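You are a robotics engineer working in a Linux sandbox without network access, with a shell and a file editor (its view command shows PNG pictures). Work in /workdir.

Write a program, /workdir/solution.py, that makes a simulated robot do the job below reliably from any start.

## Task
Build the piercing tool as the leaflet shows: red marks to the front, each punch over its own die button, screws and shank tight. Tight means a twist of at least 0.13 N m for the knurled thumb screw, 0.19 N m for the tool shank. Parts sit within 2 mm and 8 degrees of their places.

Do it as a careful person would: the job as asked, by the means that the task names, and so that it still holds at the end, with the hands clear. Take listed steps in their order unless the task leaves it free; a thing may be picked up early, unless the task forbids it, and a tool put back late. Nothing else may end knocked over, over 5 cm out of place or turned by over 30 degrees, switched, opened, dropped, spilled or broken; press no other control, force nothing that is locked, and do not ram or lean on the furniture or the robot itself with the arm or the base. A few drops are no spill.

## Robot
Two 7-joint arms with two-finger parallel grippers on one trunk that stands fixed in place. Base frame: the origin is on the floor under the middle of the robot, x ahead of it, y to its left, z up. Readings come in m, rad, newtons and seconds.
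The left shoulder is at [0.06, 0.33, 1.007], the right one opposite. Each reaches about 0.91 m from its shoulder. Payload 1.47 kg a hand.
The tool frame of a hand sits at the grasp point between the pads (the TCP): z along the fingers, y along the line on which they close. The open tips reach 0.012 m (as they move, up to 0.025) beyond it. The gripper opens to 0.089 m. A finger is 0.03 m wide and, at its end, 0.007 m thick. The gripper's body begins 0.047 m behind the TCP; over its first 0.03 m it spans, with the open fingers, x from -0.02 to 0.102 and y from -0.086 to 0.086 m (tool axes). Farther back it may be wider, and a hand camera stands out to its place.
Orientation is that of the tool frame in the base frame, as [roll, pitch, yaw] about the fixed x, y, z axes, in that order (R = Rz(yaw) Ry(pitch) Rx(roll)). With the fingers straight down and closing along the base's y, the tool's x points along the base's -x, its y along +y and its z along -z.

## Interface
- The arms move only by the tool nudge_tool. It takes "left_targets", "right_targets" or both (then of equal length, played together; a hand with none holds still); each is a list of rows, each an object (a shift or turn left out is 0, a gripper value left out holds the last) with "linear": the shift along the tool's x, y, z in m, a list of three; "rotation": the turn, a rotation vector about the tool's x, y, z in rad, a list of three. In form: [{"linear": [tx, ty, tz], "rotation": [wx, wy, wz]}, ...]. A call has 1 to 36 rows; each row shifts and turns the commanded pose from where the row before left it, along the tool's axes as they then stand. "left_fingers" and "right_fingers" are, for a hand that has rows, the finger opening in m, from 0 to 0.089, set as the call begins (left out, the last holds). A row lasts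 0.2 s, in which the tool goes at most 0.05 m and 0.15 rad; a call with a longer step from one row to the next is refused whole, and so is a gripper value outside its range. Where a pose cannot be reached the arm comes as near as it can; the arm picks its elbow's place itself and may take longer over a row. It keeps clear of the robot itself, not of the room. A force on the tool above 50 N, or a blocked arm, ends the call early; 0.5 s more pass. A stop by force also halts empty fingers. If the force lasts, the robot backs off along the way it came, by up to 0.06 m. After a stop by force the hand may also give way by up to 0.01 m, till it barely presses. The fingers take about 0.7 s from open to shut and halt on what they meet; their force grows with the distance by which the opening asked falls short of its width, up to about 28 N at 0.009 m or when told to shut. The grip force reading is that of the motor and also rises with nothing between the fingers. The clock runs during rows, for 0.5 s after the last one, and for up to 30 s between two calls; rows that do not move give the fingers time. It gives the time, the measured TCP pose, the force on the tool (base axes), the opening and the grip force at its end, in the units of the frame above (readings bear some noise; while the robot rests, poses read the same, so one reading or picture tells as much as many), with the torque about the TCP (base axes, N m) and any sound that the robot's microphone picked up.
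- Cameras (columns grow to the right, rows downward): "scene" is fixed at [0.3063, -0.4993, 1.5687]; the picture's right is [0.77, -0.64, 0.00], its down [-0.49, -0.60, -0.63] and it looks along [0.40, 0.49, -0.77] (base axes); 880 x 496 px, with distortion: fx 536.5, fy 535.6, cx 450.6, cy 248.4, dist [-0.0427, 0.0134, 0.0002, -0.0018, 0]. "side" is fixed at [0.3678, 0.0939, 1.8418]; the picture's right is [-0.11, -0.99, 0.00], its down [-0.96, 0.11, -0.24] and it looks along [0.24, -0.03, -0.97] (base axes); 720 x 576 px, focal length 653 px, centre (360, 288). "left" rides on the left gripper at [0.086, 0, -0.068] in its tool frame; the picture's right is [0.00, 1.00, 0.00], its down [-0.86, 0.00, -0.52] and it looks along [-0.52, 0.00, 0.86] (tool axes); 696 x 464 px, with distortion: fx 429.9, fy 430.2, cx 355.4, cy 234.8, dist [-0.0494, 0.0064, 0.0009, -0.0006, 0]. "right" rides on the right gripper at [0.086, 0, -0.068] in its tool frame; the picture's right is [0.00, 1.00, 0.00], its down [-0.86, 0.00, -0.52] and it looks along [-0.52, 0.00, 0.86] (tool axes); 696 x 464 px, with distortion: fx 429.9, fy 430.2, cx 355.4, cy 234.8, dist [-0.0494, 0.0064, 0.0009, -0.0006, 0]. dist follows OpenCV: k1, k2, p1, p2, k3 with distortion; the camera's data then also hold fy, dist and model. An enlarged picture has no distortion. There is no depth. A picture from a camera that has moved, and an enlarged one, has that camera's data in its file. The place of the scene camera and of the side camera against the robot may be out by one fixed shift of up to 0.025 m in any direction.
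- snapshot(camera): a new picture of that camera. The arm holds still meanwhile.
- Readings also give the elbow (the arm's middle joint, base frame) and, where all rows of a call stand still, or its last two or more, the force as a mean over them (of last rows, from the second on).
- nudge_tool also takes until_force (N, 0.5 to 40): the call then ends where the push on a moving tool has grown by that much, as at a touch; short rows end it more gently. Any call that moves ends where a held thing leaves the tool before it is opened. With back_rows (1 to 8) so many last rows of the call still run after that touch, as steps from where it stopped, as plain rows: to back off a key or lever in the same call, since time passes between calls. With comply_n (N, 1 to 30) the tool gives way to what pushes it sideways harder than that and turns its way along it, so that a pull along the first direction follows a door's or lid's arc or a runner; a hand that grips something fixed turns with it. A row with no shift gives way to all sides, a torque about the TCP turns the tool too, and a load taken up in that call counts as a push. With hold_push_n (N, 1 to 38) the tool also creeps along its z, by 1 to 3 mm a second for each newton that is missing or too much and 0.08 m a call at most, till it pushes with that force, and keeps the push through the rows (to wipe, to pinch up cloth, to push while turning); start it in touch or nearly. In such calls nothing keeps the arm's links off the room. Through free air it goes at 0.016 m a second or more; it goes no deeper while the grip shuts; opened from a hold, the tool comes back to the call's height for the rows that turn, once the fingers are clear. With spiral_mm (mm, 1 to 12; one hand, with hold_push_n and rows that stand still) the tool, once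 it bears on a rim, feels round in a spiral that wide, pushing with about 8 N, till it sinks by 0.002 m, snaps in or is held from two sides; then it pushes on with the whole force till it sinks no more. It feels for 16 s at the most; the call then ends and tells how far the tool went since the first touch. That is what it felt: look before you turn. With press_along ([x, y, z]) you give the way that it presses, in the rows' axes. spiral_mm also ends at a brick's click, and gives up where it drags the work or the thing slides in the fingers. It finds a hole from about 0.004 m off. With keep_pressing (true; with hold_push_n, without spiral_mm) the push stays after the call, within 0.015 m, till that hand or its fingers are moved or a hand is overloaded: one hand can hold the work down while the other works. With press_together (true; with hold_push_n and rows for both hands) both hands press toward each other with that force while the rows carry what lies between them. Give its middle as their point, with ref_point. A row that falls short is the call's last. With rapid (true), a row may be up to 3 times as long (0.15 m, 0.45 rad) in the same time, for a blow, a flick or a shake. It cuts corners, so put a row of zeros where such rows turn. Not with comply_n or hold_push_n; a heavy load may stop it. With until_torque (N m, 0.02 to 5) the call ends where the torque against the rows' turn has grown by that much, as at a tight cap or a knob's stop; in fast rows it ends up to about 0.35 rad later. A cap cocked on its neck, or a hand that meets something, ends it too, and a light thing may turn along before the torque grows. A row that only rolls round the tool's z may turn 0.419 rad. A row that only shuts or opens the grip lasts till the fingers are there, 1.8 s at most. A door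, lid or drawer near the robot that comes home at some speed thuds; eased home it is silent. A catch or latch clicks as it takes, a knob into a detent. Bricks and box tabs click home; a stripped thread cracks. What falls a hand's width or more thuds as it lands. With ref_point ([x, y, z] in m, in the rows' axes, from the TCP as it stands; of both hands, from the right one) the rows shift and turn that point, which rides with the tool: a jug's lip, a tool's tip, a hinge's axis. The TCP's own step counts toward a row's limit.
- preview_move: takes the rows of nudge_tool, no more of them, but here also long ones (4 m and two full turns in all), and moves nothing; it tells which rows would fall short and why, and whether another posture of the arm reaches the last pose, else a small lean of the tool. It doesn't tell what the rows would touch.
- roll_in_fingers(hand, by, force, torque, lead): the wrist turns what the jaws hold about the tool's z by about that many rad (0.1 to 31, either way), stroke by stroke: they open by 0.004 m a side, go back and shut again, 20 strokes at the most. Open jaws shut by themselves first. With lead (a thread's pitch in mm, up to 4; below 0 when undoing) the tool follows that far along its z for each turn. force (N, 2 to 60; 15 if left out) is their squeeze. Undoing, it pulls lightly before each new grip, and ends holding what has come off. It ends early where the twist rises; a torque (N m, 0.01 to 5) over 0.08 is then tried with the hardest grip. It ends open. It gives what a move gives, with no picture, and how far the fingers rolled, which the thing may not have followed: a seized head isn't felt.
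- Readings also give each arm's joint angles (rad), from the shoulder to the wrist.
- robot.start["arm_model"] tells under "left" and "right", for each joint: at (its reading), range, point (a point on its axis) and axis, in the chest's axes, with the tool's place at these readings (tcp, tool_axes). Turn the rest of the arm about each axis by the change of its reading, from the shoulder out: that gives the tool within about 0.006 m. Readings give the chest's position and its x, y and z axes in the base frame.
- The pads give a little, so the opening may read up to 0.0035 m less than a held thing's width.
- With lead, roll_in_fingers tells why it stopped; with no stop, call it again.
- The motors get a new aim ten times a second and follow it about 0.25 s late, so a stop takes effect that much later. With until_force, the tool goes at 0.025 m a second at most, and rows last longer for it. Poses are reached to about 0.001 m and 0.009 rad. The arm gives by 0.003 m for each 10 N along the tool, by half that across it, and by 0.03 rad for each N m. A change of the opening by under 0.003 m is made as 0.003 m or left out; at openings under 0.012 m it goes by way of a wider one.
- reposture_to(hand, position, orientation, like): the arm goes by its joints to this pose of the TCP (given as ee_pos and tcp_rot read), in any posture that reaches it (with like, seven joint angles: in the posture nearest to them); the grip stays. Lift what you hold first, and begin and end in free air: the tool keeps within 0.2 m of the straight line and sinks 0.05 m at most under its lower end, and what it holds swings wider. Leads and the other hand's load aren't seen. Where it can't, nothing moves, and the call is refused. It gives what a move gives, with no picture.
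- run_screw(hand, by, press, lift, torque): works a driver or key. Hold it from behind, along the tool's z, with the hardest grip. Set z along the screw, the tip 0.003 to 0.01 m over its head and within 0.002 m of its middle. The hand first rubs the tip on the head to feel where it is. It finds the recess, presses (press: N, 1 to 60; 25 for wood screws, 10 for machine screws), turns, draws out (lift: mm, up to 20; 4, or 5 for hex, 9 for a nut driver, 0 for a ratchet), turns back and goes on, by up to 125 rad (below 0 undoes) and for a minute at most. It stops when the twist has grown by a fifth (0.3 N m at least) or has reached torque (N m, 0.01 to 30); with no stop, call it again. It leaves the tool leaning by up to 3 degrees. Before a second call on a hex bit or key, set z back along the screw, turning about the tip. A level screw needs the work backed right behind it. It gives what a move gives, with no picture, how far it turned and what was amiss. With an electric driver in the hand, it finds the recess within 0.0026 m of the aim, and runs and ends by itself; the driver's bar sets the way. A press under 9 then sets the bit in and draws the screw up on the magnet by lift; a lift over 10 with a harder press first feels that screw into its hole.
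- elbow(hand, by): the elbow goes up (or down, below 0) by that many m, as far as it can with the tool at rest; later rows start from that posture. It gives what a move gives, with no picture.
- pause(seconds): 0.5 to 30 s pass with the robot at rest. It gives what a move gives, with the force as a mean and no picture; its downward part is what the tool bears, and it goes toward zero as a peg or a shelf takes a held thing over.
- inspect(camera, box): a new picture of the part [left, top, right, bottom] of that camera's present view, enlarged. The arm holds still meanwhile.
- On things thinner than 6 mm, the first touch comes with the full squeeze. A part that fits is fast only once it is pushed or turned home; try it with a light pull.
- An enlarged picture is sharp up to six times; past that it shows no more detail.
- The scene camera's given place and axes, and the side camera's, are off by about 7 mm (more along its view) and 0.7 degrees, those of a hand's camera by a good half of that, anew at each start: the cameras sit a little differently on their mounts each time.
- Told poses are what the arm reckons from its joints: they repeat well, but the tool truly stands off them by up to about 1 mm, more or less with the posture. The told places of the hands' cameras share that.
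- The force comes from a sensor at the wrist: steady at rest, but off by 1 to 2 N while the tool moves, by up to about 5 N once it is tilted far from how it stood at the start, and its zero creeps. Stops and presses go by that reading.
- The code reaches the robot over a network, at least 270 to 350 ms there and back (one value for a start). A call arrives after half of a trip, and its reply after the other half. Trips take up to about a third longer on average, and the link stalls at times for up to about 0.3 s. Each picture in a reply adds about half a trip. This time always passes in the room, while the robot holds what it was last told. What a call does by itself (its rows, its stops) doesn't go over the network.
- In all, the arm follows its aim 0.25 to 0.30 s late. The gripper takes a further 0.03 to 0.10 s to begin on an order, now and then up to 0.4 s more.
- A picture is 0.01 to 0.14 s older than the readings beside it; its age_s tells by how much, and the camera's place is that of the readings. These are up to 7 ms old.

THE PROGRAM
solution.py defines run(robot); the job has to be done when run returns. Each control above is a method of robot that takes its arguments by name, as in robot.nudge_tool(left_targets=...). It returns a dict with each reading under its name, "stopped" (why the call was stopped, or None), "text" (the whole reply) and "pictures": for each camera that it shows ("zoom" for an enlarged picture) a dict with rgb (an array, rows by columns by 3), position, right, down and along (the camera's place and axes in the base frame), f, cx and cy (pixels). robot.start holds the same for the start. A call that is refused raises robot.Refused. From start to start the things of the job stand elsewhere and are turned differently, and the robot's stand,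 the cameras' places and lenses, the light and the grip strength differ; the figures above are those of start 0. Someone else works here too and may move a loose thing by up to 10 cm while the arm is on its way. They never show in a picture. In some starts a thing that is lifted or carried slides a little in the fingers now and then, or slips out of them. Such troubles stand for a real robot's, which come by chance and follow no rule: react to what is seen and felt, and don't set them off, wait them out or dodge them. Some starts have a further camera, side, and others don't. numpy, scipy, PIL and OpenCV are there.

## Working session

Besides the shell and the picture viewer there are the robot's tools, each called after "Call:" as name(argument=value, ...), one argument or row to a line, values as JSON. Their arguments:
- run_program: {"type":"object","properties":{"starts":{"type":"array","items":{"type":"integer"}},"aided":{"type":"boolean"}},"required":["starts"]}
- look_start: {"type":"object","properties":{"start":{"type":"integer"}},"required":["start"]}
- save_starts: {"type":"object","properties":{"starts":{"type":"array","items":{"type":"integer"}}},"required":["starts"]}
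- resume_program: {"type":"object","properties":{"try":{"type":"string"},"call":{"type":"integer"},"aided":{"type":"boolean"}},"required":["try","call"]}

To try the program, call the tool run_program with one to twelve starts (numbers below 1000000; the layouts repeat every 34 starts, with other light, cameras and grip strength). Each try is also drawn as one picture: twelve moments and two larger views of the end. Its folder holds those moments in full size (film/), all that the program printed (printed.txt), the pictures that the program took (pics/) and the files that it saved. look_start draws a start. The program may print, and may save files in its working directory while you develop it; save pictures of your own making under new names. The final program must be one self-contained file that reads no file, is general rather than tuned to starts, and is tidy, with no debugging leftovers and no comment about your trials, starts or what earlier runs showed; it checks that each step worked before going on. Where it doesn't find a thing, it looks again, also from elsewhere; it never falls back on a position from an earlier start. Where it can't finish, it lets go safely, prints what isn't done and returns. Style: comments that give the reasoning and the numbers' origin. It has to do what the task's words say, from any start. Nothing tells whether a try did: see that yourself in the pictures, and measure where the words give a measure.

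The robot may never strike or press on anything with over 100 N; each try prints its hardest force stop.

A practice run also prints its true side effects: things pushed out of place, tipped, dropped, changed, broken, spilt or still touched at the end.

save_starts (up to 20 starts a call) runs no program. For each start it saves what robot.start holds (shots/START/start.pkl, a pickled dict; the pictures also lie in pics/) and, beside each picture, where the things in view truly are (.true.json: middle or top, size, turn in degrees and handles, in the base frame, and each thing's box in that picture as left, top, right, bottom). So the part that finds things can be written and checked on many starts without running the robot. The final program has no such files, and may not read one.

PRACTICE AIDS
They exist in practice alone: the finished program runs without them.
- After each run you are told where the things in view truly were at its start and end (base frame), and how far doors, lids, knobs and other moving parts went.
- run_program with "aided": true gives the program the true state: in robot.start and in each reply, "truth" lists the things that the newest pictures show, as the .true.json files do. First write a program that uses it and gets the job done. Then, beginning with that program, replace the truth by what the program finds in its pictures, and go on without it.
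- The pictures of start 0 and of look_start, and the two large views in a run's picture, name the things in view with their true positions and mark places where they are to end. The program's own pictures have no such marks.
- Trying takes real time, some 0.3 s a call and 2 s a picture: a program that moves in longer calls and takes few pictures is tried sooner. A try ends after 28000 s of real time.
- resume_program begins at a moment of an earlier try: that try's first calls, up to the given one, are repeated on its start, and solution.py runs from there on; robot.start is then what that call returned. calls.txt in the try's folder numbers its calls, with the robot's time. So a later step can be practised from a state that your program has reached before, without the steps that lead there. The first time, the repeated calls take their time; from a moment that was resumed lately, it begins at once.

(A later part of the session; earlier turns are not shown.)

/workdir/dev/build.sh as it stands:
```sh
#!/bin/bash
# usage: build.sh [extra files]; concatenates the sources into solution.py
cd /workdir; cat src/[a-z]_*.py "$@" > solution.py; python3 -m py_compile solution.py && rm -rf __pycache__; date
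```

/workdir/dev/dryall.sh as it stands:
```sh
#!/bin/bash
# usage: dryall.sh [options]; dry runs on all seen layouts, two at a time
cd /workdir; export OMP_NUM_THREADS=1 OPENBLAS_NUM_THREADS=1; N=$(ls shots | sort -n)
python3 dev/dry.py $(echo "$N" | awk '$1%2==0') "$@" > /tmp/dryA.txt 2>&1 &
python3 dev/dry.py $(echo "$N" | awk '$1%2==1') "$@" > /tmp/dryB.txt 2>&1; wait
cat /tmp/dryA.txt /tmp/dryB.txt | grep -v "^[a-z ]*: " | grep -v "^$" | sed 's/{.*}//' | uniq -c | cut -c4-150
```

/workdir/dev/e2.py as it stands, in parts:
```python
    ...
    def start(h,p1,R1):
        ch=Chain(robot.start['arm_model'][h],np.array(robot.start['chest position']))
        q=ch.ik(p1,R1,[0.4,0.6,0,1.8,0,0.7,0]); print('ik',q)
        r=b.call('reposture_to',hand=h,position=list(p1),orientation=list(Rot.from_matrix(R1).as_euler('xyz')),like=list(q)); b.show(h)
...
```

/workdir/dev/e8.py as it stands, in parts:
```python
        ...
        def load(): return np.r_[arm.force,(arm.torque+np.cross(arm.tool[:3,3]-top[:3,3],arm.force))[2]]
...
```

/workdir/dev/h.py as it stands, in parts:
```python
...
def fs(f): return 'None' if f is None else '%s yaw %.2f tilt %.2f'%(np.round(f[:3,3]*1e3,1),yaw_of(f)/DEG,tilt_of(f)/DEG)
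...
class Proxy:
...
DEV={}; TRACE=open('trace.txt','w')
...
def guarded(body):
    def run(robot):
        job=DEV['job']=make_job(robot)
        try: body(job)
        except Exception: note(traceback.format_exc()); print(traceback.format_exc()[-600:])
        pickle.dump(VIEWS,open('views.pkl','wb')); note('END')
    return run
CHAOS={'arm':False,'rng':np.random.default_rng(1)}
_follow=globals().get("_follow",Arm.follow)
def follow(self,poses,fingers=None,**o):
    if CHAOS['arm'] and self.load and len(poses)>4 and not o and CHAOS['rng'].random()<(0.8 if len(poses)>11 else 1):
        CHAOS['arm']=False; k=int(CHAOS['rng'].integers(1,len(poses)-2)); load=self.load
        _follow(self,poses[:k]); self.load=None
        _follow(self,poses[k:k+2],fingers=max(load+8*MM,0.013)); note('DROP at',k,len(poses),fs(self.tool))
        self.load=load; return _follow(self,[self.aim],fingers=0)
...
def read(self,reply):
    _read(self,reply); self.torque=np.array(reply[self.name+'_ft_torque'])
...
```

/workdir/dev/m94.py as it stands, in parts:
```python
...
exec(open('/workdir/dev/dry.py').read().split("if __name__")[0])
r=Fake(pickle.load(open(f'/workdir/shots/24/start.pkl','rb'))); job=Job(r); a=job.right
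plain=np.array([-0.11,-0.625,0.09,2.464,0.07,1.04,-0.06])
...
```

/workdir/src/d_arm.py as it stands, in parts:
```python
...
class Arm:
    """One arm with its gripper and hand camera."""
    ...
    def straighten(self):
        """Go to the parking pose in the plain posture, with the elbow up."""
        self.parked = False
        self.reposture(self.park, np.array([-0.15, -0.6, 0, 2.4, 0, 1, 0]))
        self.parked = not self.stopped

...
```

```bash
cd /workdir && cat src/f_scene.py; cat dev/dry.py | head -150
```

```text
# ---------------------------------------------------------------- the scene
# Where a part is to be put: as in Part, and with no guide for a bare spot.
Place = namedtuple('Place', 'frame guide entry drop')
Match = namedtuple('Match', 'score frame')
# A plate may lean on a rail with a long side or with one end; its top is about 10 mm over its origin.
LEANS = [turned_about(pose(), EZ * 10 * MM, lean * DEG) for lean in (0 * EX, 22 * EX, -22 * EX, 11 * EY, -11 * EY)]
# The table's front edge is this far before the base's middle.
FRONT_EDGE = 0.225
# What lies against a wall may seem to be in it, by less than one of these shifts.
NUDGES = pose(3 * MM * np.array([EX, -EX, EY, -EY]))
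# The doubt about what stands flat on the table.
ON_TABLE = (0.01, 0.01, 1e-5, 1e-5, 1e-5, 0.1)


class Scene:
    """What is known of the table and of the things on it."""

    def __init__(self):
        self.parts = leaflet_steps()
        fixtures = [Thing(*named) for named in (('base', BASE), ('tray', TRAY), ('stand', STAND), ('leaflet', LEAFLET))]
        # The rack lies loose on the table; its seat is where it is first found.
        self.rack = Part('rack', RACK, rail_grips(), (), None, 0, 0)
        self.things = {thing.name: thing for thing in fixtures + [self.rack] + self.parts}
        self.base = self.things['base']
        # Till the base has told the table's height, the usual one of a bench serves.
        self.table = 0.74

    def solids(self, *without):
        return [solid for thing in self.things.values() if thing not in without for solid in thing.solids]

    def screens(self, *without):
        """What blocks the view: the solids, a little lower, so that parts flush with them still show."""
        return [Solid(solid.frame, solid.half - EZ * 1.5 * MM, solid.round) for solid in self.solids(*without)]

    def relief(self, *without):
        return Relief(self.solids(*without), self.table)

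    def skyline(self, *without):
        """The relief to travel over, as if the tallest loose thing could be anywhere."""
        # That is a spring on the tray; before the survey, reckon with the pillars' height.
        known = self.things['tray'].frame is not None
        floor = TRAY_HEIGHT + 56 if known else BASE_HEIGHT + PILLAR_HEIGHT
        return Relief(self.solids(*without), self.table + floor * MM)

    def is_on_table(self, point):
        """Whether a point is over the table and before the leaflet."""
        ahead, left = point[:2] - self.base.frame[:2, 3]
        leaflet = self.things['leaflet']
        return ahead > -FRONT_EDGE and left < FENCE and all(
            solid.distance(point) > 15 * MM for solid in leaflet.solids)

    def seat_of(self, part):
        """Where a part belongs, going by the thing that it is lined up with."""
        guide = self.things[part.guide]
        frame = guide.frame @ (part.seat if guide is self.base else inverse(guide.seat) @ part.seat)
        return Place(frame, guide, part.entry, part.drop)

    def tray_place(self, part):
        tray, place = self.things['tray'], TRAY_PLACES[part.name]
        return Place(tray.frame @ at_mm(*place), tray, -place[2] * MM, -place[2] * MM / 2)

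    def places(self, part):
        """Its seat, and its place on the tray if it has one."""
        on_tray = not part.is_plate and self.things['tray'].frame is not None
        return [self.seat_of(part)] + ([self.tray_place(part)] if on_tray else [])

    def is_seated(self, part):
        """Whether a part's frame is at its seat, or down the thread from there, as nearly as pictures can tell."""
        step = difference(self.seat_of(part).frame, part.frame)
        return (np.hypot(*step[:2]) < 3 * MM and -part.thread - 3 * MM < step[2] < 3 * MM
                and tilt_of(part.frame) < 4 * DEG and abs(wrap(step[5], 2 * np.pi / part.turns)) < 15 * DEG)

    def settled(self, part, frame):
        """A small part's pose, with what a picture tells poorly taken from the hole or the ground that bears it."""
        for place in self.places(part):
            x, y, z = carry(inverse(place.frame), carry(frame, part.shape.middle)) - part.shape.middle
            if np.hypot(x, y) < 3 * MM and z < place.entry - 3 * MM and tilt_of(frame) < 8 * DEG:
                return place.frame @ pose([x, y, max(z, -part.thread)])
        # Of two ends that are alike, the one toward the robot serves as the top.
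        if part.reversible and frame[0, 2] > 0 and tilt_of(frame) > 30 * DEG:
            frame = turned_about(frame, carry(frame, part.shape.middle), np.pi * frame[:3, 1])
        rise = self.relief(part).rise(NUDGES @ frame, part.shape.skin, 0).min()
        return shifted(frame, EZ * rise * (abs(rise) < 2.5 * MM))

    def candidates(self, views, plans, shape, doubt, hidden_by=(), guesses=(), starts=(pose(),)):
        """Poses of a shape that the pictures bear out, the best first, each with its likeness."""
        yaws = np.arange(-180, 0 if shape.mark is None else 180, 4)
        guesses = [*guesses] + [frame for plan in plans for frame in matches([plan], shape, yaws, 3)]
        frames = [fit(views, shape, frame @ start, SEARCH, doubt, hidden_by).frame
                  for frame, start in product(guesses, starts)]
        return sorted((Match(likeness(views, shape, frame, hidden_by), frame) for frame in frames),
                      key=lambda match: -match.score)

    def find_base(self, views):
        for lift in (0, -0.03, 0.03):
            plan = Plan(views, self.table + BASE_HEIGHT * MM + lift)
            score, frame = self.candidates(views, [plan], BASE, LEVEL)[0]
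            if score > 0.5:
                self.base.frame = frame
                return True
        return False

    def find_plates(self, views):
        """Give each loose plate the place that suits it best, and no place to two things."""
        plates = [part for part in self.parts if part.is_plate and not part.seated]
        # Their tops are about 13 mm above the table, or 27 mm on the rails.
        plans = [Plan(views, self.table + height * MM) for height in (13, 27)]
        found = [(score, frame, plate) for plate in plates for score, frame in
                 self.candidates(views, plans, plate.shape, (0.01,) * 3 + (0.3, 0.15, 0.1), starts=LEANS)]
        for score, frame, plate in sorted(found, key=lambda match: -match[0]):
            others = [part.frame for part in self.parts if part.frame is not None and part not in plates]
            if plate in plates and score > 0.35 and all(apart(frame, other)[0] > 30 * MM for other in others):
                plate.frame = frame
                plates.remove(plate)

    def find_rack(self, views):
        """Plates may hide most of the rack; at first, the packing plate waits on its front end."""
        guess, packing = self.rack.frame, self.things['packing plate'].frame
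        if guess is None and packing is not None:
            guess = on_floor(packing, self.table) @ at_mm(y=128)
        plates = [solid for part in self.parts for solid in part.solids]
        self.rack.frame = self.candidates(views, [Plan(views, self.table + 6 * MM)], RACK, ON_TABLE, plates,
                                          [guess] * (guess is not None), [at_mm(x) for x in (0, -5, 5)])[0].frame

    def find_tray(self, views):
        """Find the tray, and with it the small parts that still wait on it."""
        tray = self.things['tray']
        plan = Plan(views, self.table + TRAY_HEIGHT * MM)
        score, frame = self.candidates(views, [plan], TRAY, ON_TABLE)[0]
        if score < 0.5:
            return

        def springs_show(way):
            tops = carry(way, np.array([np.add(place, (10, 0, 54)) * MM for name, place in TRAY_PLACES.items()
                                        if 'spring' in name]))
            return sum((hues(view.colours(tops))[:, WARM] * view.sees(tops)).sum() for view in views)
        # Its outline is the same both ways round; the yellow springs tell the rear.
        tray.frame = max((frame, frame @ at_mm(yaw=np.pi)),
                         key=springs_show if tray.frame is None else lambda way: -apart(way, tray.frame)[1])
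        for part in self.parts:
            if part.on_tray:
                part.frame = self.tray_place(part).frame

    def find_fixtures(self, views):
        """Find the things that the hands only have to keep clear of."""
        backing = self.things['backing plate']
        if backing.frame is not None:
            under = on_floor(backing.frame, self.table)
            self.things['stand'].frame = fit(views, STAND, under, SEARCH, np.divide(ON_TABLE, 3), backing.solids).frame
        feet = matches([Plan(views, self.table + 6 * MM)], LEAFLET, np.arange(-130, -50, 1.5), 5)
        self.things['leaflet'].frame = next((foot for foot in feet if foot[0, 3] > self.base.frame[0, 3]), None)

    def expected(self, part):
        """Poses that a part may well have: where it was, in its seat or stuck on the way in, or on the tray."""
        frames = [shifted(place.frame, EZ * height) for place in self.places(part)
                  for height in np.arange(-part.thread, place.entry + MM, 5 * MM)]
        return frames + [part.frame] * (part.frame is not None)

    def rate(self, views, part, guesses, blurs, leaning_=False):
        """Fit a part from each guess. Returns scores and poses, the best first.

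        What floats, or is sunk in other things, scores less, unless the part is expected there.
        So does what is partly out of the pictures, or where the part was felt for in vain.
        """
        relief, hidden, expected = self.relief(part), self.screens(part), np.array(self.expected(part))
        doubt = (8 * MM,) * 3 + (0.2,) * 3 if part.is_plate or leaning_ else (5 * MM, 5 * MM, 1.5 * MM, 0.05, 0.05, 0.2)
        rated = []
        for guess in guesses:
            frame = fit(views, part.shape, guess, blurs, spread_about(guess, part.shape.middle, doubt), hidden).frame
            rises = relief.rise(NUDGES @ frame, part.shape.skin, 0)
            amiss = abs(rises).min()
            if leaning_:
                # It may be in a hole, which the relief does not have; with more freedom, more is asked of it.
                amiss = max(-rises.max(), 0) + 4.5 * MM
            elif tilt_of(frame) < 15 * DEG and np.linalg.norm(expected[:, :3, 3] - frame[:3, 3], axis=1).min() < 4 * MM:
                amiss = 0
            score = likeness(views, part.shape, frame, hidden, lenience=0.5 if part.is_plate else 0.15)
            score *= min(1, 0.15 + np.mean([view.sees(carry(frame, part.shape.face)) for view in views]))
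            ghosts = sum(np.linalg.norm(carry(frame, part.shape.middle) - spot) < 10 * MM for spot in part.ghosts)
            rated.append(Match(score - np.clip(50 * amiss - 0.15, 0, 0.35) - 0.12 * ghosts, frame))
        return sorted(rated, key=lambda match: -match.score)

    def suspects(self, view, part):
        """Where one wide picture suggests that a moved or fallen part may be, the likeliest first."""
        guesses, relief = [], self.relief(part)
        if part.is_plate:
            # On the table, on rails, on the base or across the pins.
            for height in (13, 27, 40, 60):
                found = matches([Plan([view], self.table + height * MM)], part.shape, np.arange(0, 360, 4), 3)
                guesses += [frame @ lean for frame, lean in product(found, LEANS)]
        else:
            for tilt in (part.lies, 0 if part.stands else 180):
                # Its plainest outline is that of its body or head: the sides if it lies, else the top.
                posture, lying = part.posture(tilt), tilt == part.lies
                heights = carry(posture, part.shape.solids[0].surface(np.inf))[:, 2]
                level = heights.mean() if lying else heights.max()
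                guesses += matches([Plan([view], level, relief, self.solids(part))], part.shape,
                                   np.arange(0, 360, 7.5 if lying else 90), 40, shifted(posture, -EZ * level))
        guesses = [frame for frame in guesses if self.is_on_table(carry(frame, part.shape.middle))]
        spots = []
        for score, frame in self.rate([view], part, guesses + self.expected(part), SEARCH):
            middle = carry(frame, part.shape.middle)
            if score > 0.25 and all(np.linalg.norm(middle - spot) > 25 * MM for spot in spots):
                spots.append(middle)
                yield frame

    def identify(self, views, part, suspect):
        """The score and the pose of a part at or near a suspect in close views, however it lies or stands."""
        middle = carry(suspect, part.shape.middle)
        guesses = [suspect] + [frame for frame in self.expected(part) if apart(frame, suspect)[0] < 20 * MM]
        if part.is_plate:
            guesses += [suspect @ lean for lean in LEANS[1:]]
        else:
            ground = carry(suspect, part.shape.skin)[:, 2].min()
            plans = [Plan([view], ground + 8 * MM, None, self.screens(part), middle[:2]) for view in views]
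            for tilt, roll in part.rests:
                yaws = np.arange(0, 360, 6) if tilt % 180 else np.arange(0, 360 / part.turns, 12)
                guesses += matches(plans, part.shape, yaws, 3, shifted(part.posture(tilt, roll), -EZ * 8 * MM))
        return self.rate(views, part, guesses, SEARCH[2:] if part.is_plate else REFINE)[0]

    def identify_leaning(self, views, part, suspect):
        """The same for a small part that leans on something or is jammed in a hole; this takes several views."""
        middle, guesses = carry(suspect, part.shape.middle), []
        for lift in (-8 * MM, 0, 8 * MM):
            plans = [Plan([view], middle[2] + lift, None, self.screens(part), middle[:2]) for view in views]
            for tilt in (15, 35, 55, 73, 107, 125, 145, 165)[:4 if part.reversible else 8]:
                posture = pose(axes=turn(tilt * DEG * EY)) @ pose(-part.shape.middle)
                guesses += matches(plans, part.shape, np.arange(0, 360, 10), 2, posture)
        guesses = [frame @ at_mm(yaw=roll * DEG) for _, frame in self.rate(views, part, guesses, SEARCH[4:], True)[:3]
                   for roll in np.arange(0, 360 / part.turns, 30)]
        return self.rate(views, part, guesses, REFINE, True)[0]
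"""Kinematic dry run of the whole job on the true layouts: no vision, arm by least joint motion."""
exec(open('/workdir/dev/common.py').read())
def truth(s):
    T={}
    for f in glob.glob(f'/workdir/shots/{s}/pics/*.true.json'):
        for t in json.load(open(f))['things']: T.setdefault(t['name'],t)
    return T
def true_scene(sc,s):
    T=truth(s); b=T['round die button']; L=pickle.load(open('/workdir/dev/layouts.pkl','rb'))[s]
    sc.table=0.7392; sc.base.frame=pose([0.7107,np.round((L['base'][1,3]-0.03)*20)/20+0.03,0.7612],turn(-EZ*np.pi/2)); sc.things['leaflet'].frame=L['leaflet']
    tray=pose(b['centre'],turn(EZ*b['yaw']*DEG))@at_mm(75,109,0); tray[2,3]=0.7632; sc.things['tray'].frame=tray
    for p in sc.parts:
        if not p.is_plate: p.frame=sc.tray_place(p).frame
    lev=lambda t,z: pose([*t['centre'][:2],z],turn(EZ*t['yaw']*DEG))
    sc.things['rack'].frame=lev(T['packing plate'],sc.table)@at_mm(y=128); sc.things['stand'].frame=lev(T['backing plate'],sc.table)
    for p in sc.parts:
        if p.is_plate:
            t=T[p.name]; rel=sc.relief(); best=None
            for a in range(0,360,5):
                f=pose(np.array(t['centre'])-EZ*0.0008,turn(t['tilt']*DEG*turn(a*DEG*EZ)@EX)@turn(EZ*t['yaw']*DEG))@pose(-p.shape.middle)
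                r=rel.rise(f,p.shape.skin,0)
                if best is None or r<best[0]: best=r,f
            p.frame=best[1]
class Fake:
    Refused=KeyError
    def __init__(s,start): s.start=start; s.q={}; s.cmd={}; s.gap={'left':OPEN,'right':OPEN}; s.n=0; s.t=0; s.ymax=np.zeros(2); s.calls={}; s.bad=[]; s.width=0
    def bind(s,job):
        s.job=job; s.arm={a.name:a for a in job.arms}
        for a in job.arms: s.q[a.name]=a.joints; s.cmd[a.name]=a.kinematics(a.joints)[0]
    def reply(s,k,dt):
        s.n+=1; s.t+=dt+0.9; s.calls[k]=s.calls.get(k,0)+1; r={'stopped':None}
        for h,a in s.arm.items():
            t=a.kinematics(s.q[h])[0]
            r.update({h+'_ee_pos':t[:3,3],h+'_tcp_rot':Rotation.from_matrix(t[:3,:3]).as_euler('xyz'),h+'_wrist_force':np.zeros(3),h+'_ft_torque':np.zeros(3),h+'_finger_gap':s.gap[h],h+'_joint angles':s.q[h]})
        return r
    def ik(s,h,goal,shares,q=None,damp=1e-3):
        a=s.arm[h]; q=s.q[h] if q is None else q
        for share in shares:
            t,J,p=a.kinematics(q); m=np.r_[goal[:3,3]-t[:3,3],turn_vector(goal[:3,:3]@t[:3,:3].T)]
            q=np.clip(q+share*J.T@np.linalg.solve(J@J.T+damp*np.eye(6),m),*a.ranges)
        s.q[h]=q
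        if p[3:5,1].max()>max(s.ymax.max()+0.002,a.fence-0.10) and s.n>4: s.bad.append((s.n,'y',sys._getframe(1).f_code.co_name,[f.name for f in traceback.extract_stack()[-6:-3]]))
        s.ymax=np.maximum(s.ymax,p[3:5,1]); return np.abs(m).max()
    def nudge_tool(s,**k):
        h='left' if 'left_targets' in k else 'right'; rows=k[h+'_targets']
        if h+'_fingers' in k: s.gap[h]=k[h+'_fingers'] or s.width*(s.gap[h]<0.08)
        for r in rows:
            assert np.linalg.norm(r['linear'])<=0.05 and np.linalg.norm(r['rotation'])<=0.15,r
            s.cmd[h]=s.cmd[h]@pose(r['linear'],turn(r['rotation'])); m=s.ik(h,s.cmd[h],(0.2,0.4,0.7,1,1,1),damp=5e-4)
        m=s.ik(h,s.cmd[h],(1,)*8)
        if m>1e-3: s.bad.append((s.n,h,round(m,4)))
        return s.reply('nudge',0.2*len(rows))
    def elbow(s,hand,by):
        a=s.arm[hand]; z=lambda q:a.kinematics(q)[2][3,2]
        for _ in range(200):
            q=s.q[hand]; n=np.linalg.svd(a.kinematics(q)[1])[2][-1]*0.03; best=max((q+n,q-n),key=z)
            if z(best)<z(q)+1e-4: break
            s.ik(hand,s.cmd[hand],(1,1),best)
        return s.reply('elbow',0.5)
    def reposture_to(s,hand,position,orientation,like):
        s.cmd[hand]=pose(position,Rotation.from_euler('xyz',orientation).as_matrix()); s.ik(hand,s.cmd[hand],(0.3,)*6+(1,)*6,np.array(like,float))
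        return s.reply('reposture',4)
def dry(s,verbose=False,seed=0):
    t0=time.time()
    ref=load_job('runs/028_start1',33)
    r=Fake(pickle.load(open(f'/workdir/shots/{s}/start.pkl','rb'))); job=Job(r); r.bind(job); sc=job.scene; true_scene(sc,s)
    for a in job.arms: a.read(r.reply('x',0)); a.aim=a.tool; a.straighten(); a.fence=sc.base.frame[1,3]+FENCE
    out=[]
    def note(*a,**k):
        if SLIDES:
            if a[0]=='TROUBLE' and 'moved' not in str(a[2]): out.append('%s %s %s'%(a[1],a[2],getattr(job,'last','')))
        elif a[0] in('no route','TROUBLE') or verbose and a[0] in sc.things or a[0] in sc.things and (float(a[1].split()[1 if 'PUSH' in a[1] or 'FETCH' in a[1] else 0])>6): out.append(' '.join(map(str,a))[:150])
    globals()['note']=note
    job.sight=lambda *a:None; job.line_up=lambda part,plan,*a:plan.place.frame; job.measure_held=lambda *a:None; job.locate=lambda part,*a:part.frame
    Arm.look=lambda *a,**k:None
    if SLIDES:
        rng=np.random.default_rng(100*SLIDES+s); left={}
        def line_up(part,plan,*a):
            if left.setdefault(part.name,int(rng.integers(1,3)))>0 and rng.random()<0.7:
                left[part.name]-=1; arm=plan.arm; was=arm.tool@job.in_hand; pinch=carry(arm.tool,EZ*(tip_reach(arm.gap)-4*MM))
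                sw=rng.choice([0,1,1])*rng.uniform(-16,16); sl=rng.choice([0,1,1])*rng.uniform(0,9)
                now=shifted(turned_about(was,pinch,sw*DEG*arm.tool[:3,1]),-EZ*sl*MM); part.frame,job.in_hand=now,inverse(arm.tool)@now; job.last=(part.name,round(sw),round(sl))
            job.check_grip(plan)
            return plan.place.frame
        job.line_up=line_up
    take=job.take
    def take2(part,plan): r.width=plan.width; take(part,plan)
    job.take=take2
    set_down=job.set_down
    def set_down2(part,plan): job.toppling=1; set_down(part,plan); job.toppling=0
    job.set_down=set_down2
    def find(part):
        if SLIDES and 1*DEG<tilt_of(part.frame)<179*DEG and abs(tilt_of(part.frame)-part.lies*DEG)>DEG and part.frame[2,3]<sc.table+0.06 and getattr(job,'toppling',0):
            up=part.frame[:3,2]; head=np.arctan2(up[1],up[0]); out.append('toppled %s from %.0f'%(part.name,tilt_of(part.frame)/DEG))
            part.frame=pose([*part.middle[:2],sc.table],turn(EZ*(yaw_of(part.frame) if part.is_plate else head)))@(pose() if part.is_plate else part.posture(part.lies,90))
        part.fallen|=tilt_of(part.frame)>30*DEG; job.toppling=0
        arm=min(job.arms,key=lambda arm:np.linalg.norm(part.middle-arm.shoulder)-0.04*(arm is job.arm))
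        job.view_from(arm,np.r_[part.middle[:2],sc.table],0.33)
        for aside,lean in ((-0.07,31),(0.07,31),(0,55)): job.view_from(arm,part.middle+aside*EY,0.25 if part.is_plate else 0.2,0,lean)
    job.find=find
    job.map_plates=lambda:[job.view_from(job.left,np.r_[t,sc.table],0.38,-job.left.bearing(np.r_[t,0])/DEG,38 if t[0]>0.75 else 31) for t in sc.base.frame[:2,3]+MAP_SPOTS['left']]
    def tighten(part):
        seat=shifted(sc.seat_of(part).frame,-EZ*part.thread); st=Planner(job.arms,sc,part).stroke(seat,LAST_STROKE); arm=st.arm; part.frame=seat
        job.reach_for(part,arm,st.tool,st.width+2*ROOM); q0=arm.joints
        for k in range(12):
            for a,b in ((0,st.angle),(st.angle,0)): arm.follow([pose(seat[:3,3],turn(-x*EZ)@seat[:3,:3])@st.tool for x in a+(b-a)*eased(st.angle/0.145)])
        if verbose: out.append('stroke %s %.0f %s %s'%(arm.name,st.angle/DEG,q0,arm.joints))
        job.withdraw(arm,0.03)
    job.tighten=tighten
    centre=job.centre
    def centre2(part):
        st=Planner(job.arms,sc,part,choice=HEAD_GRIPS).stroke(part.frame,3*part.play,3*part.play); g=st.tool
        SLIDES or out.append('centre %.1f %s az%.0f l%.0f'%(st.cost-12/st.angle,st.arm.name,np.arctan2(g[0,1],-g[1,1])/DEG,np.arcsin(g[2,0])/DEG)); r.width=st.width; centre(part)
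    job.centre=centre2
    def square_up(part):
        arm,tool=Planner(job.arms,sc,part).touch(); was=job.arm.aim; job.travel(arm,part.frame@tool,0.025); arm.move(part.frame@tool); arm.lift(0.02)
        if verbose: out.append('touch %s %s'%(arm.name,np.round(apart(was,arm.aim)[1]/DEG)))
    job.square_up=square_up
    for part in sc.parts:
        if FIND: find(part)
        if not job.fit_part(part): break
        if FIND: find(part)
    job.stand_clear()
    print(s,'done' if all(p.done for p in sc.parts) else 'FAILED','t %.0f'%r.t,r.calls,'ymax',r.ymax-job.left.fence,r.bad[-2:],'cpu %.0f'%(time.time()-t0)); print(*['    '+o for o in out[:60 if verbose else 12]],sep='\n',flush=True)
FIND='find' in sys.argv
SLIDES=max([int(a[5:]) for a in sys.argv if a.startswith('slide')]+[0])
if __name__=='__main__':
    for s in sys.argv[1:]:
        if s.isdigit(): dry(int(s),'v' in sys.argv)
```

```bash
cd /workdir && cat dev/state.sh; ls runs/069_start24 | grep -E "state|txt"; ls runs/070_start24 | grep -E "state|txt"; ls runs/071_start24 | grep -E "state|txt"; cat runs/066_start24/printed.txt; cat dev/e24.py; cat dev/e25.py; cat dev/e26.py
```

```text
#!/bin/bash
# usage: state.sh RUN N  -> dev/st.py
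cd /workdir; python3 -c "
import sys,zlib,base64
print('STATE=',base64.b64encode(zlib.compress(open('$1/state_%04d.pkl'%$2,'rb').read())))" > dev/st.py
calls.txt
printed.txt
calls.txt
printed.txt
calls.txt
printed.txt
square die button: the right hand has no way to get there
square die button: the right hand has no way to get there
square die button: the right hand has no way to get there
square die button: the right hand has no way to get there
square die button: the right hand has no way to get there
square die button: the right hand has no way to get there
square die button: the right hand has no way to get there
square die button: the right hand has no way to get there
Not done: square die button, oblong die button, triangular die button, stripper plate, left thumb screw, right thumb screw, left die spring, right die spring, punch holder, round punch, square punch, oblong punch, triangular punch, backing plate, tool shank
FORCE={'left dowel pin':0,'square punch':0,'right thumb screw':0,'die plate':0}
_insert=Job.insert
def insert(self,part,plan):
    if FORCE.get(part.name)==0:
        FORCE[part.name]=1; raise Trouble('forced')
    return _insert(self,part,plan)
Job.insert=insert
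_nm=Planner.next_move
def next_move(self,distrust):
    if FORCE.get(self.part.name)==1 and self.held:
        FORCE[self.part.name]=2
        taking=np.full((2,)+self.costs.shape,np.inf); taking[[bool(a.load) for a in self.arms],0,-1]=0
        plan=cheapest(list(self.last_resorts(taking))); note('LAST',fs(plan.place.frame)); return plan
    return _nm(self,distrust)
Planner.next_move=next_move
@guarded
def run(job):
    job.survey(); snapshot_state(job)
    sc=job.scene; arm=job.left
    for th in sc.things.values():
        if th.name not in TRAY_PLACES: note(th.name,fs(th.frame))
    def tr(part):
        arm.look(); t=job.robot.truth[part.name]; note('truth',t['centre'],t['yaw'],t['tilt']); part.frame=pose([*t['centre'][:2],sc.table],turn(EZ*t['yaw']*DEG))
    def drag(part,gap,force,shift,spin,lean=45):
        top=2*part.shape.middle[2] if part.name!='punch holder' else 0.012
        best=None
        for az in (90,-90):
            axes=leaning(az*DEG,lean*DEG); tool=pose(np.array([0,-17*np.sign(az),0])*MM+top*EZ-axes@[-15.5*MM,0,tip_reach(gap)+0.5*MM],axes)
            if best is None or arm.spare_reach(part.frame@tool)>arm.spare_reach(part.frame@best): best=tool
        tool=best; note('spare',arm.spare_reach(part.frame@tool))
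        job.travel(arm,part.frame@tool,gap); tr(part); goal=part.frame@tool
        arm.move(shifted(goal,EZ*8*MM)); arm.follow([shifted(goal,EZ*z*MM) for z in range(6,-8,-1)],until_force=3); note('touch',ds(goal,arm.tool),arm.force,arm.stopped)
        a0=arm.aim; mid=part.middle
        poses=[a0]*4+[shifted(turned_about(a0,mid,s*spin*DEG*EZ),s*np.array(shift)*MM) for s in np.r_[np.linspace(0,1,11),1]]
        arm.follow(poses,hold_push_n=force,press_along=(a0[:3,:3].T@-EZ).tolist()); note('dragged',gap,force,shift,spin,ds(a0,arm.tool),arm.force,arm.stopped)
        arm.lift(30*MM); tr(part)
    die=sc.things['die plate']
    drag(die,0.06,8,(-8,15,0),5)
    drag(die,0.06,15,(-8,15,0),5)
    drag(die,0.06,25,(-8,15,0),5)
    drag(die,0.06,20,(-10,10,0),20)
    st=sc.things['stripper plate']
    job.stand_clear()
@guarded
def run(job):
    job.survey(); snapshot_state(job); sc=job.scene
    for part in sc.parts:
        if not part.is_plate: continue
        for k in range(6):
            try:
                plan=job.plan(part,0)
                if not isinstance(plan,(Push,Drag)):
                    if k: note(part.name,desc(plan,part))
                    break
                note(part.name,desc(plan,part),fs(part.frame)); job.push(part,plan)
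            except Trouble as t:
                note('TROUBLE',part.name,t); job.take_stock(part)
    job.stand_clear()
```

```bash
cd /workdir && python3 - <<'E'
import pickle,zlib,base64,numpy as np
s=pickle.load(open('shots/24/start.pkl','rb'))
d={k:v for k,v in s.items() if k not in('text','truth','pictures')}
d['pictures']={n:{k:(v if k!='rgb' else np.zeros(v.shape,np.uint8)) for k,v in p.items()} for n,p in s['pictures'].items() if n in('left','right')}
open('dev/e27.py','w').write("START0=%r\n"%base64.b64encode(zlib.compress(pickle.dumps(d)))+'''
def run(robot):
    r=DEV['r']=Proxy(robot); now=robot.start; r.start=pickle.loads(zlib.decompress(base64.b64decode(START0)))
    arm=Arm(r,'right'); arm.read(now); arm.aim=arm.tool; print(arm.joints,fs(arm.tool),arm.gap)
    rp=Arm.reposture
    def reposture(self,goal,like,splits=3):
        print('reposture',splits,fs(goal),like)
        rp(self,goal,like,splits); print('  ->',self.joints,self.stopped,self.gap)
    Arm.reposture=reposture
    try: arm.straighten()
    except robot.Refused as e: print('refused',e)
    print(arm.joints,fs(arm.tool),arm.gap)
''')
E
dev/build.sh dev/h.py dev/e27.py
```

```text
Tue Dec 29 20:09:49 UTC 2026
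```

Call:
resume_program(
  try="066_start24",
  call=180,
  aided=true,
)

```text
start 24: the program ran to its end; ended at 423 s after 7 calls; force stops 0; side effects: die button square is still touched; picture: runs/073_start24/film.png
truly, at the start (base frame, m): packing plate middle [0.554, 0.273, 0.761], turned -76.0 degrees; die plate middle [0.633, 0.374, 0.758], turned -107.0 degrees; stripper plate middle [0.753, 0.247, 0.758], turned 106.0 degrees; punch holder middle [0.84, 0.409, 0.765], turned -76.0 degrees; backing plate middle [0.587, 0.023, 0.762], turned -84.0 degrees; round die button middle [0.582, -0.244, 0.77], turned -93.0 degrees; round punch middle [0.641, -0.247, 0.772], turned -93.0 degrees; square die button middle [0.58, -0.294, 0.77], turned -93.0 degrees; square punch middle [0.638, -0.297, 0.772], turned -93.0 degrees; oblong die button middle [0.577, -0.344, 0.77], turned -93.0 degrees; oblong punch middle [0.636, -0.347, 0.772], turned -93.0 degrees; triangular die button middle [0.574, -0.394, 0.77], turned -93.0 degrees; triangular punch middle [0.633, -0.397, 0.772], turned -93.0 degrees; dowel pin middle [0.696, -0.25, 0.769], turned -93.0 degrees; die spring middle [0.756, -0.253, 0.792], turned -93.0 degrees; dowel pin middle [0.693, -0.3, 0.769], turned -93.0 degrees
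truly, at the end (base frame, m): packing plate middle [0.711, -0.02, 0.765], turned -90.0 degrees; die plate middle [0.712, -0.02, 0.774], turned -90.0 degrees; stripper plate middle [0.753, 0.247, 0.758], turned 106.0 degrees; punch holder middle [0.84, 0.409, 0.765], turned -76.0 degrees; backing plate middle [0.587, 0.023, 0.762], turned -84.0 degrees; round die button middle [0.712, 0.024, 0.774], turned -88.0 degrees; round punch middle [0.641, -0.247, 0.772], turned -93.0 degrees; square die button middle [0.417, -0.329, 1.012], turned -90.0 degrees; square punch middle [0.638, -0.297, 0.772], turned -93.0 degrees; oblong die button middle [0.577, -0.344, 0.77], turned -93.0 degrees; oblong punch middle [0.636, -0.347, 0.772], turned -93.0 degrees; triangular die button middle [0.574, -0.394, 0.77], turned -93.0 degrees; triangular punch middle [0.633, -0.397, 0.772], turned -93.0 degrees; dowel pin middle [0.692, 0.011, 0.774], turned -77.0 degrees; die spring middle [0.756, -0.253, 0.792], turned -93.0 degrees; dowel pin middle [0.73, -0.069, 0.774], turned -92.0 degrees
[-0.39  0.14  0.87  1.81  2.57 -0.76 -2.32] [ 549.4 -219.8 1019.8] yaw -2.92 tilt 145.22 0.018
reposture 3 [ 420.  -329.9 1040. ] yaw 0.00 tilt 165.00 [-0.15 -0.6   0.    2.4   0.    1.    0.  ]
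reposture 2 [ 642.3 -265.2 1200.8] yaw 3.90 tilt 111.23 [-0.27 -0.23  0.44  2.11  1.28  0.12 -1.16]
reposture 1 [ 644.4 -280.3 1136.2] yaw -4.96 tilt 115.19 [-0.33 -0.04  0.65  1.96  1.93 -0.32 -1.74]
  -> [-0.42 -0.04  0.74  1.96  1.92 -0.33 -1.74] None 0.018
reposture 1 [ 642.3 -265.2 1200.8] yaw 3.90 tilt 111.23 [-0.27 -0.23  0.44  2.11  1.28  0.12 -1.16]
reposture 0 [ 654.4 -275.7 1182.2] yaw -0.67 tilt 109.58 [-0.35 -0.13  0.59  2.03  1.6  -0.1  -1.45]
  -> [-0.35 -0.13  0.59  2.02  1.64 -0.11 -1.49] None 0.018
reposture 0 [ 642.3 -265.2 1200.8] yaw 3.90 tilt 111.23 [-0.27 -0.23  0.44  2.11  1.28  0.12 -1.16]
  -> [-0.25 -0.22  0.41  2.1   1.28  0.11 -1.17] None 0.018
  -> [-0.25 -0.22  0.41  2.1   1.28  0.11 -1.17] None 0.018
  -> [-0.25 -0.22  0.41  2.1   1.28  0.11 -1.17] None 0.018
reposture 2 [ 420.  -329.9 1040. ] yaw 0.00 tilt 165.00 [-0.15 -0.6   0.    2.4   0.    1.    0.  ]
  -> [-0.06 -0.62  0.05  2.46  0.04  1.04 -0.04] None 0.018
  -> [-0.06 -0.62  0.05  2.46  0.04  1.04 -0.04] None 0.018
[-0.06 -0.62  0.05  2.46  0.04  1.04 -0.04] [ 420.3 -329.3 1040. ] yaw 0.17 tilt 164.99 0.018
```

```bash
cd /workdir && time timeout 575 dev/dryall.sh 2>&1 | grep -v centre | cut -c1-140 | head -90
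```

```text
   1 0 done t 1045  ymax [-0.13 -0.15] [] cpu 17
   1     packing plate  6.7 l az0 l15 at [21  0  5] w56 d0.0 spare 172 27 tw 101 69 to [711  30 761] y0
   1     die plate PUSH 18.2 l az80 l35 at [ 2 26 23] w89 d0.0 spare 36 59 tw -14 -49 to [798 185 739] y35
   1     die plate  9.1 l az0 l25 at [31  0 10] w56 d2.0 spare 26 38 tw 52 73 to [711  30 767] y0
   1     punch holder  7.4 l az-80 l40 at [ 1 -3 24] w10 d0.0 spare 126 208 tw -58 62 to [676 220 739] y120
   1 2 done t 1041  ymax [-0.12 -0.13] [] cpu 18
   1     stripper plate PUSH 14.9 l az104 l35 at [-21  51  16] w0 d0.0 spare 92 134 tw -34 -36 to [743 365 757] y31
   1     punch holder  7.2 l az-90 l35 at [ 0 -3 23] w10 d0.0 spare 45 170 tw -29 70 to [686 240 739] y120
   1 4 done t 991  ymax [-0.16 -0.27] [] cpu 11
   1 6 done t 1000  ymax [-0.11 -0.17] [] cpu 15
   1     stripper plate  16.7 l az180 l45 at [ 4  0 14] w56 d0.0 spare 6 324 tw 80 71 to [576 280 757] y-135
   1 8 done t 1144  ymax [-0.17 -0.13] [] cpu 29
   1     no route [ 2.4  -0.7  -2.1   2.4   0.18 -0.27 -1.  ] [703.1 166.6 887.9] yaw 40.00 tilt 135.00
   1     stripper plate PUSH 27.9 l az-100 l53 at [-1  6 25] w89 d0.0 spare 51 23 tw 38 -57 to [891 512 739] y-130
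   1     stripper plate PUSH 17.9 l az-120 l53 at [-4 -7 25] w75 d0.0 spare 29 53 tw -20 -58 to [856 492 739] y-110
   1     stripper plate  9.8 l az180 l40 at [-8  0 13] w56 d0.0 spare 31 302 tw 49 -75 to [556 420 757] y-30
   1 10 done t 1096  ymax [-0.19 -0.14] [] cpu 18
   1     packing plate  6.1 l az0 l10 at [12  0  4] w56 d4.6 spare 190 39 tw 117 72 to [711  80 761] y0
   1     punch holder PUSH 16.3 l az-85 l63 at [-35  27  15] w0 d0.0 spare 77 32 tw 7 7 to [897 429 739] y-173
   1     punch holder  7.4 l az-70 l45 at [ 1 -4 25] w10 d0.0 spare 31 181 tw -36 57 to [596 -80 739] y90
   1 12 done t 988  ymax [-0.12 -0.14] [] cpu 15
   1     packing plate  7.3 l az0 l15 at [21  0  5] w56 d0.0 spare 134 27 tw 108 69 to [711  30 761] y0
   1     die plate  6.4 l az0 l10 at [-6  0  7] w56 d2.4 spare 51 28 tw 106 69 to [711  30 767] y0
   1     stripper plate PUSH 14.4 l az102 l32 at [ 3 63  1] w0 d0.0 spare 73 117 tw -8 -9 to [745 280 751] y-20
   1 14 done t 991  ymax [-0.12 -0.13] [] cpu 15
   1     packing plate  9.1 l az0 l15 at [23  0  2] w56 d2.7 spare 197 26 tw 108 69 to [711  30 761] y0
   1     stripper plate  8.0 l az0 l10 at [6 0 4] w56 d0.2 spare 33 23 tw 103 68 to [711  30 780] y0
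   1     punch holder  6.5 l az-70 l20 at [ 0  0 19] w10 d0.0 spare 52 151 tw -26 56 to [686 250 739] y105
   1 16 done t 1009  ymax [-0.15 -0.16] [] cpu 14
   1     die plate  11.4 l az180 l5 at [0 0 3] w56 d0.0 spare 156 240 tw -94 59 to [556 300 757] y-150
   1 18 done t 1023  ymax [-0.11 -0.12] [] cpu 17
   1     packing plate  8.2 r az180 l20 at [-25   0   4] w56 d6.0 spare 19 46 tw -47 -74 to [711 -70 761] y0
   1     die plate  9.6 l az180 l15 at [0 0 5] w56 d0.0 spare 55 93 tw 69 -32 to [ 566 -140  739] y-105
   1     no route [ 0.97  0.72 -0.24  1.47  0.04  0.73  0.52] [ 420.  330. 1040.] yaw 0.00 tilt 165.00
   1     stripper plate  7.8 l az0 l0 at [0 0 1] w56 d0.0 spare 86 229 tw 37 78 to [546 230 757] y0
   1     punch holder  6.6 l az-70 l30 at [ 0 -1 22] w10 d0.0 spare 43 56 tw -31 52 to [ 596 -210  739] y75
   1 20 done t 987  ymax [-0.11 -0.15] [] cpu 12
   1     packing plate  9.2 l az0 l10 at [12  0  4] w56 d4.6 spare 204 22 tw 104 68 to [711  30 761] y0
   1     die plate  7.0 l az0 l10 at [12  0  2] w56 d2.2 spare 121 22 tw 102 68 to [711  30 767] y0
   1     stripper plate  7.5 l az0 l10 at [6 0 4] w56 d0.2 spare 36 23 tw 101 68 to [711  30 780] y0
   1 22 done t 1151  ymax [-0.15 -0.14] [] cpu 31
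   1     die plate PUSH 27.7 l az80 l53 at [ 1 -6 26] w89 d0.0 spare 27 44 tw 43 -65 to [850 549 739] y59
   1     die plate PUSH 18.2 l az60 l45 at [ 5  9 25] w75 d0.0 spare 46 33 tw -26 -58 to [850 509 739] y79
   1     die plate  9.3 l az0 l35 at [ 8  0 13] w56 d0.0 spare 31 350 tw 35 4 to [556 350 739] y90
   1     no route [ 2.18 -0.9  -2.    2.17  0.1   0.09 -1.31] [706.6  98.7 931.8] yaw 70.00 tilt 130.00
   1 24 done t 988  ymax [-0.12 -0.11] [] cpu 15
   1     packing plate  9.9 l az180 l-20 at [5 0 1] w56 d5.3 spare 251 23 tw -100 -111 to [711 -20 761] y0
   1     die plate  13.1 l az180 l30 at [-6  0  9] w56 d0.0 spare 184 100 tw -78 -38 to [ 596 -160  739] y-105
   1     stripper plate  9.7 l az180 l30 at [-8  0 11] w56 d0.0 spare 53 245 tw 74 -43 to [616 180 739] y-75
   1 1 done t 1011  ymax [-0.15 -0.16] [] cpu 15
   1     packing plate  6.4 l az0 l20 at [29  0  1] w56 d5.3 spare 183 32 tw 89 71 to [711  30 761] y0
   1     die plate PUSH 15.0 l az-15 l20 at [ 84 -12   2] w0 d0.0 spare 52 94 tw 20 21 to [682 203 739] y78
   1 3 done t 985  ymax [-0.12 -0.12] [] cpu 13
   1     packing plate  6.2 l az0 l20 at [25  0  4] w56 d6.0 spare 233 33 tw 94 71 to [711  30 761] y0
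   1     stripper plate  13.6 l az180 l20 at [-16   0   6] w56 d0.0 spare 28 262 tw 71 -69 to [556 330 757] y-30
   1 5 done t 984  ymax [-0.11 -0.14] [] cpu 14
   1     packing plate  6.5 l az0 l15 at [21  0  5] w56 d0.0 spare 183 27 tw 97 69 to [711  30 761] y0
   1     punch holder PUSH 21.0 l az98 l70 at [ 35 -26  18] w0 d0.0 spare 75 31 tw 6 6 to [924 412 739] y5
   1 7 done t 998  ymax [-0.11 -0.17] [] cpu 14
   1     packing plate  6.2 l az0 l20 at [25  0  4] w56 d6.0 spare 198 33 tw 93 71 to [711  30 761] y0
   1     stripper plate  10.1 l az180 l15 at [-4  0  7] w56 d0.0 spare 54 227 tw 5 68 to [586 340 757] y-150
   1 9 done t 1070  ymax [-0.13 -0.16] [] cpu 19
   1     packing plate  15.0 l az180 l0 at [0 0 2] w56 d0.0 spare 121 203 tw -84 -44 to [566 200 739] y-60
   1     packing plate  6.8 r az180 l20 at [-28   0   7] w56 d3.0 spare 48 29 tw 19 -70 to [711 -20 761] y0
   1     die plate  15.1 l az180 l25 at [-11   0   8] w56 d0.0 spare 37 266 tw -93 -57 to [566 200 739] y-60
   1     stripper plate PUSH 17.5 l az95 l35 at [ 6 51 15] w0 d0.0 spare 53 157 tw -7 -7 to [718 285 757] y-5
   1     stripper plate  9.6 l az180 l0 at [0 0 3] w56 d0.0 spare 62 203 tw -85 -29 to [566 200 739] y-75
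   1 11 done t 1075  ymax [-0.17 -0.15] [] cpu 20
   1     packing plate  9.9 l az0 l10 at [12  0  4] w56 d4.6 spare 164 22 tw 114 68 to [711  30 761] y0
   1     stripper plate PUSH 20.6 l az75 l43 at [75 -7 18] w0 d0.0 spare 62 149 tw -38 -33 to [764 479 739] y-7
   1     stripper plate  11.9 l az180 l40 at [-8  0 13] w56 d0.0 spare 40 334 tw -88 1 to [566 200 739] y-105
   1     punch holder  6.9 l az-100 l25 at [ 0  0 20] w10 d0.0 spare 43 185 tw -4 67 to [636 170 739] y120
   1 13 done t 1032  ymax [-0.22 -0.2 ] [] cpu 13
   1     stripper plate  14.5 l az180 l40 at [-13   0  11] w56 d0.0 spare 13 142 tw -94 -109 to [596 420 757] y15
   1 15 done t 1022  ymax [-0.15 -0.16] [] cpu 15
   1     packing plate  15.1 l az180 l0 at [0 0 2] w56 d0.0 spare 243 203 tw -90 -44 to [566 200 739] y-60
   1     packing plate  6.7 r az180 l20 at [-28   0   7] w56 d3.0 spare 48 29 tw 19 -70 to [711 -20 761] y0
   1     die plate PUSH 16.0 l az-66 l35 at [ 82 -31   5] w0 d0.0 spare 57 49 tw -7 -16 to [779 169 739] y113
   1     die plate  10.3 l az0 l25 at [31  0 10] w56 d2.0 spare 48 20 tw -43 69 to [711 -20 767] y0
   1 17 done t 982  ymax [-0.13 -0.17] [] cpu 12
   1     packing plate  6.3 l az0 l20 at [25  0  4] w56 d6.0 spare 240 33 tw 96 71 to [711  30 761] y0
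   1     die plate  11.8 l az180 l15 at [-6  0  5] w56 d0.0 spare 156 250 tw -79 83 to [546 340 757] y-165
   1     stripper plate  7.4 l az180 l-10 at [-12   0   6] w56 d0.0 spare 46 30 tw -1 -111 to [711  30 780] y0
   1 19 done t 1106  ymax [-0.11 -0.12] [] cpu 22
   1     packing plate  12.3 l az180 l0 at [0 0 2] w56 d0.0 spare 194 191 tw -94 -34 to [566 160 739] y-75
   1     die plate  9.6 l az180 l0 at [0 0 2] w56 d0.0 spare 69 191 tw 77 -34 to [566 160 739] y-75
   1     no route [ 0.54  0.38 -0.24  1.95  0.12  0.82  0.5 ] [ 420.   329.8 1040. ] yaw 0.00 tilt 165.00
   1     stripper plate PUSH 21.7 r az-100 l35 at [ -2 -12  22] w89 d0.0 spare 7 21 tw 28 -52 to [ 829 -118  739] y-117
   1     no route [ 0.52  0.88  0.15  1.51  1.58 -0.66 -1.1 ] [833.9 -17.7 860.6] yaw 3.00 tilt 145.00
   1     no route [ 0.55  0.21  0.09  1.81 -0.5   0.74  0.94] [ 420.   329.8 1040. ] yaw 0.00 tilt 165.00
real	3m47.805s
user	6m50.989s
sys	0m3.103s
```

```bash
cd /workdir && cat dev/common.py | head -30 | cut -c1-220; sed -n 1,14p src/a_geometry.py
```

```text
import sys,glob,pickle,json,os,time
src=''.join(open(f).read() for f in sorted(glob.glob('/workdir/src/[a-z]_*.py')))
exec(compile(src,'solution_src','exec'))
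sys.path.insert(0,'/workdir/dev')
from mont import mont
np.set_printoptions(precision=3,suppress=True,linewidth=160)
def campose(p):
    u,_,vt=np.linalg.svd(np.stack([p['right'],p['down'],p['along']],1)); return pose(p['position'],u@vt)
def draw(view,items,scale=1):
    im=view.rgb[...,::-1].astype(np.uint8).copy()
    if scale!=1: im=cv2.resize(im,None,fx=scale,fy=scale,interpolation=cv2.INTER_CUBIC)
    for it in items:
        shape,frame=it[:2]; hid=it[2] if len(it)>2 else ()
        pts,ac,f,w,_=measure_edges(view,shape,frame,0.4*MM,list(hid)+(view.fingers if shape is not PADS else []))
        if len(pts)==0: continue
        for p,ww in zip(view.project(pts),w):
            q=((p+0.5)*scale-0.5)*16
            cv2.circle(im,(int(q[0]),int(q[1])),14,(0,int(255*min(1,ww*2)),int(255*max(0,1-ww*2))),-1,cv2.LINE_AA,4)
    return im
def loadpics(run):
    out=[]
    for f in sorted(glob.glob(run+'/pics/*.png')):
        p=json.load(open(f[:-4]+'.json')); p['rgb']=cv2.imread(f)[...,::-1].copy(); p['file']=os.path.basename(f); out.append(p)
    return out
def asview(d):
    v=View.__new__(View); v.__dict__.update(d); return v
def rectify(v,frame,xr,yr,ppm=4,grid=10,gamma=1):
    xs=np.arange(xr[0],xr[1],1/ppm); ys=np.arange(yr[1],yr[0],-1/ppm)
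    X,Y=np.meshgrid(xs,ys); P=carry(frame,np.stack([X,Y,0*X],-1)*MM)
    im=(255*(sample(v.rgb,v.project(P))/255)**gamma)[...,::-1].astype(np.uint8).copy(); o=im.copy()
"""Build the piercing tool as the leaflet shows it.

Both hand cameras map the table and are calibrated on the tool's base. Things are found
by fitting the edges of their known shapes to the pictures. Then, part by part in the
leaflet's order, the program
  - chooses an arm and a grip that has room at both ends, with a push or a new grip on
    the way if there is none,
  - measures the part in the hand and its place in one picture, and lowers it by feel,
  - checks that it sits right, squares it up if it has play, and tightens it if it has a thread.
A part that has been moved, has slipped or has fallen is looked for and taken up anew.

Lengths are in m and angles in rad, unless mm or degrees are named.
"""
from collections import namedtuple
```

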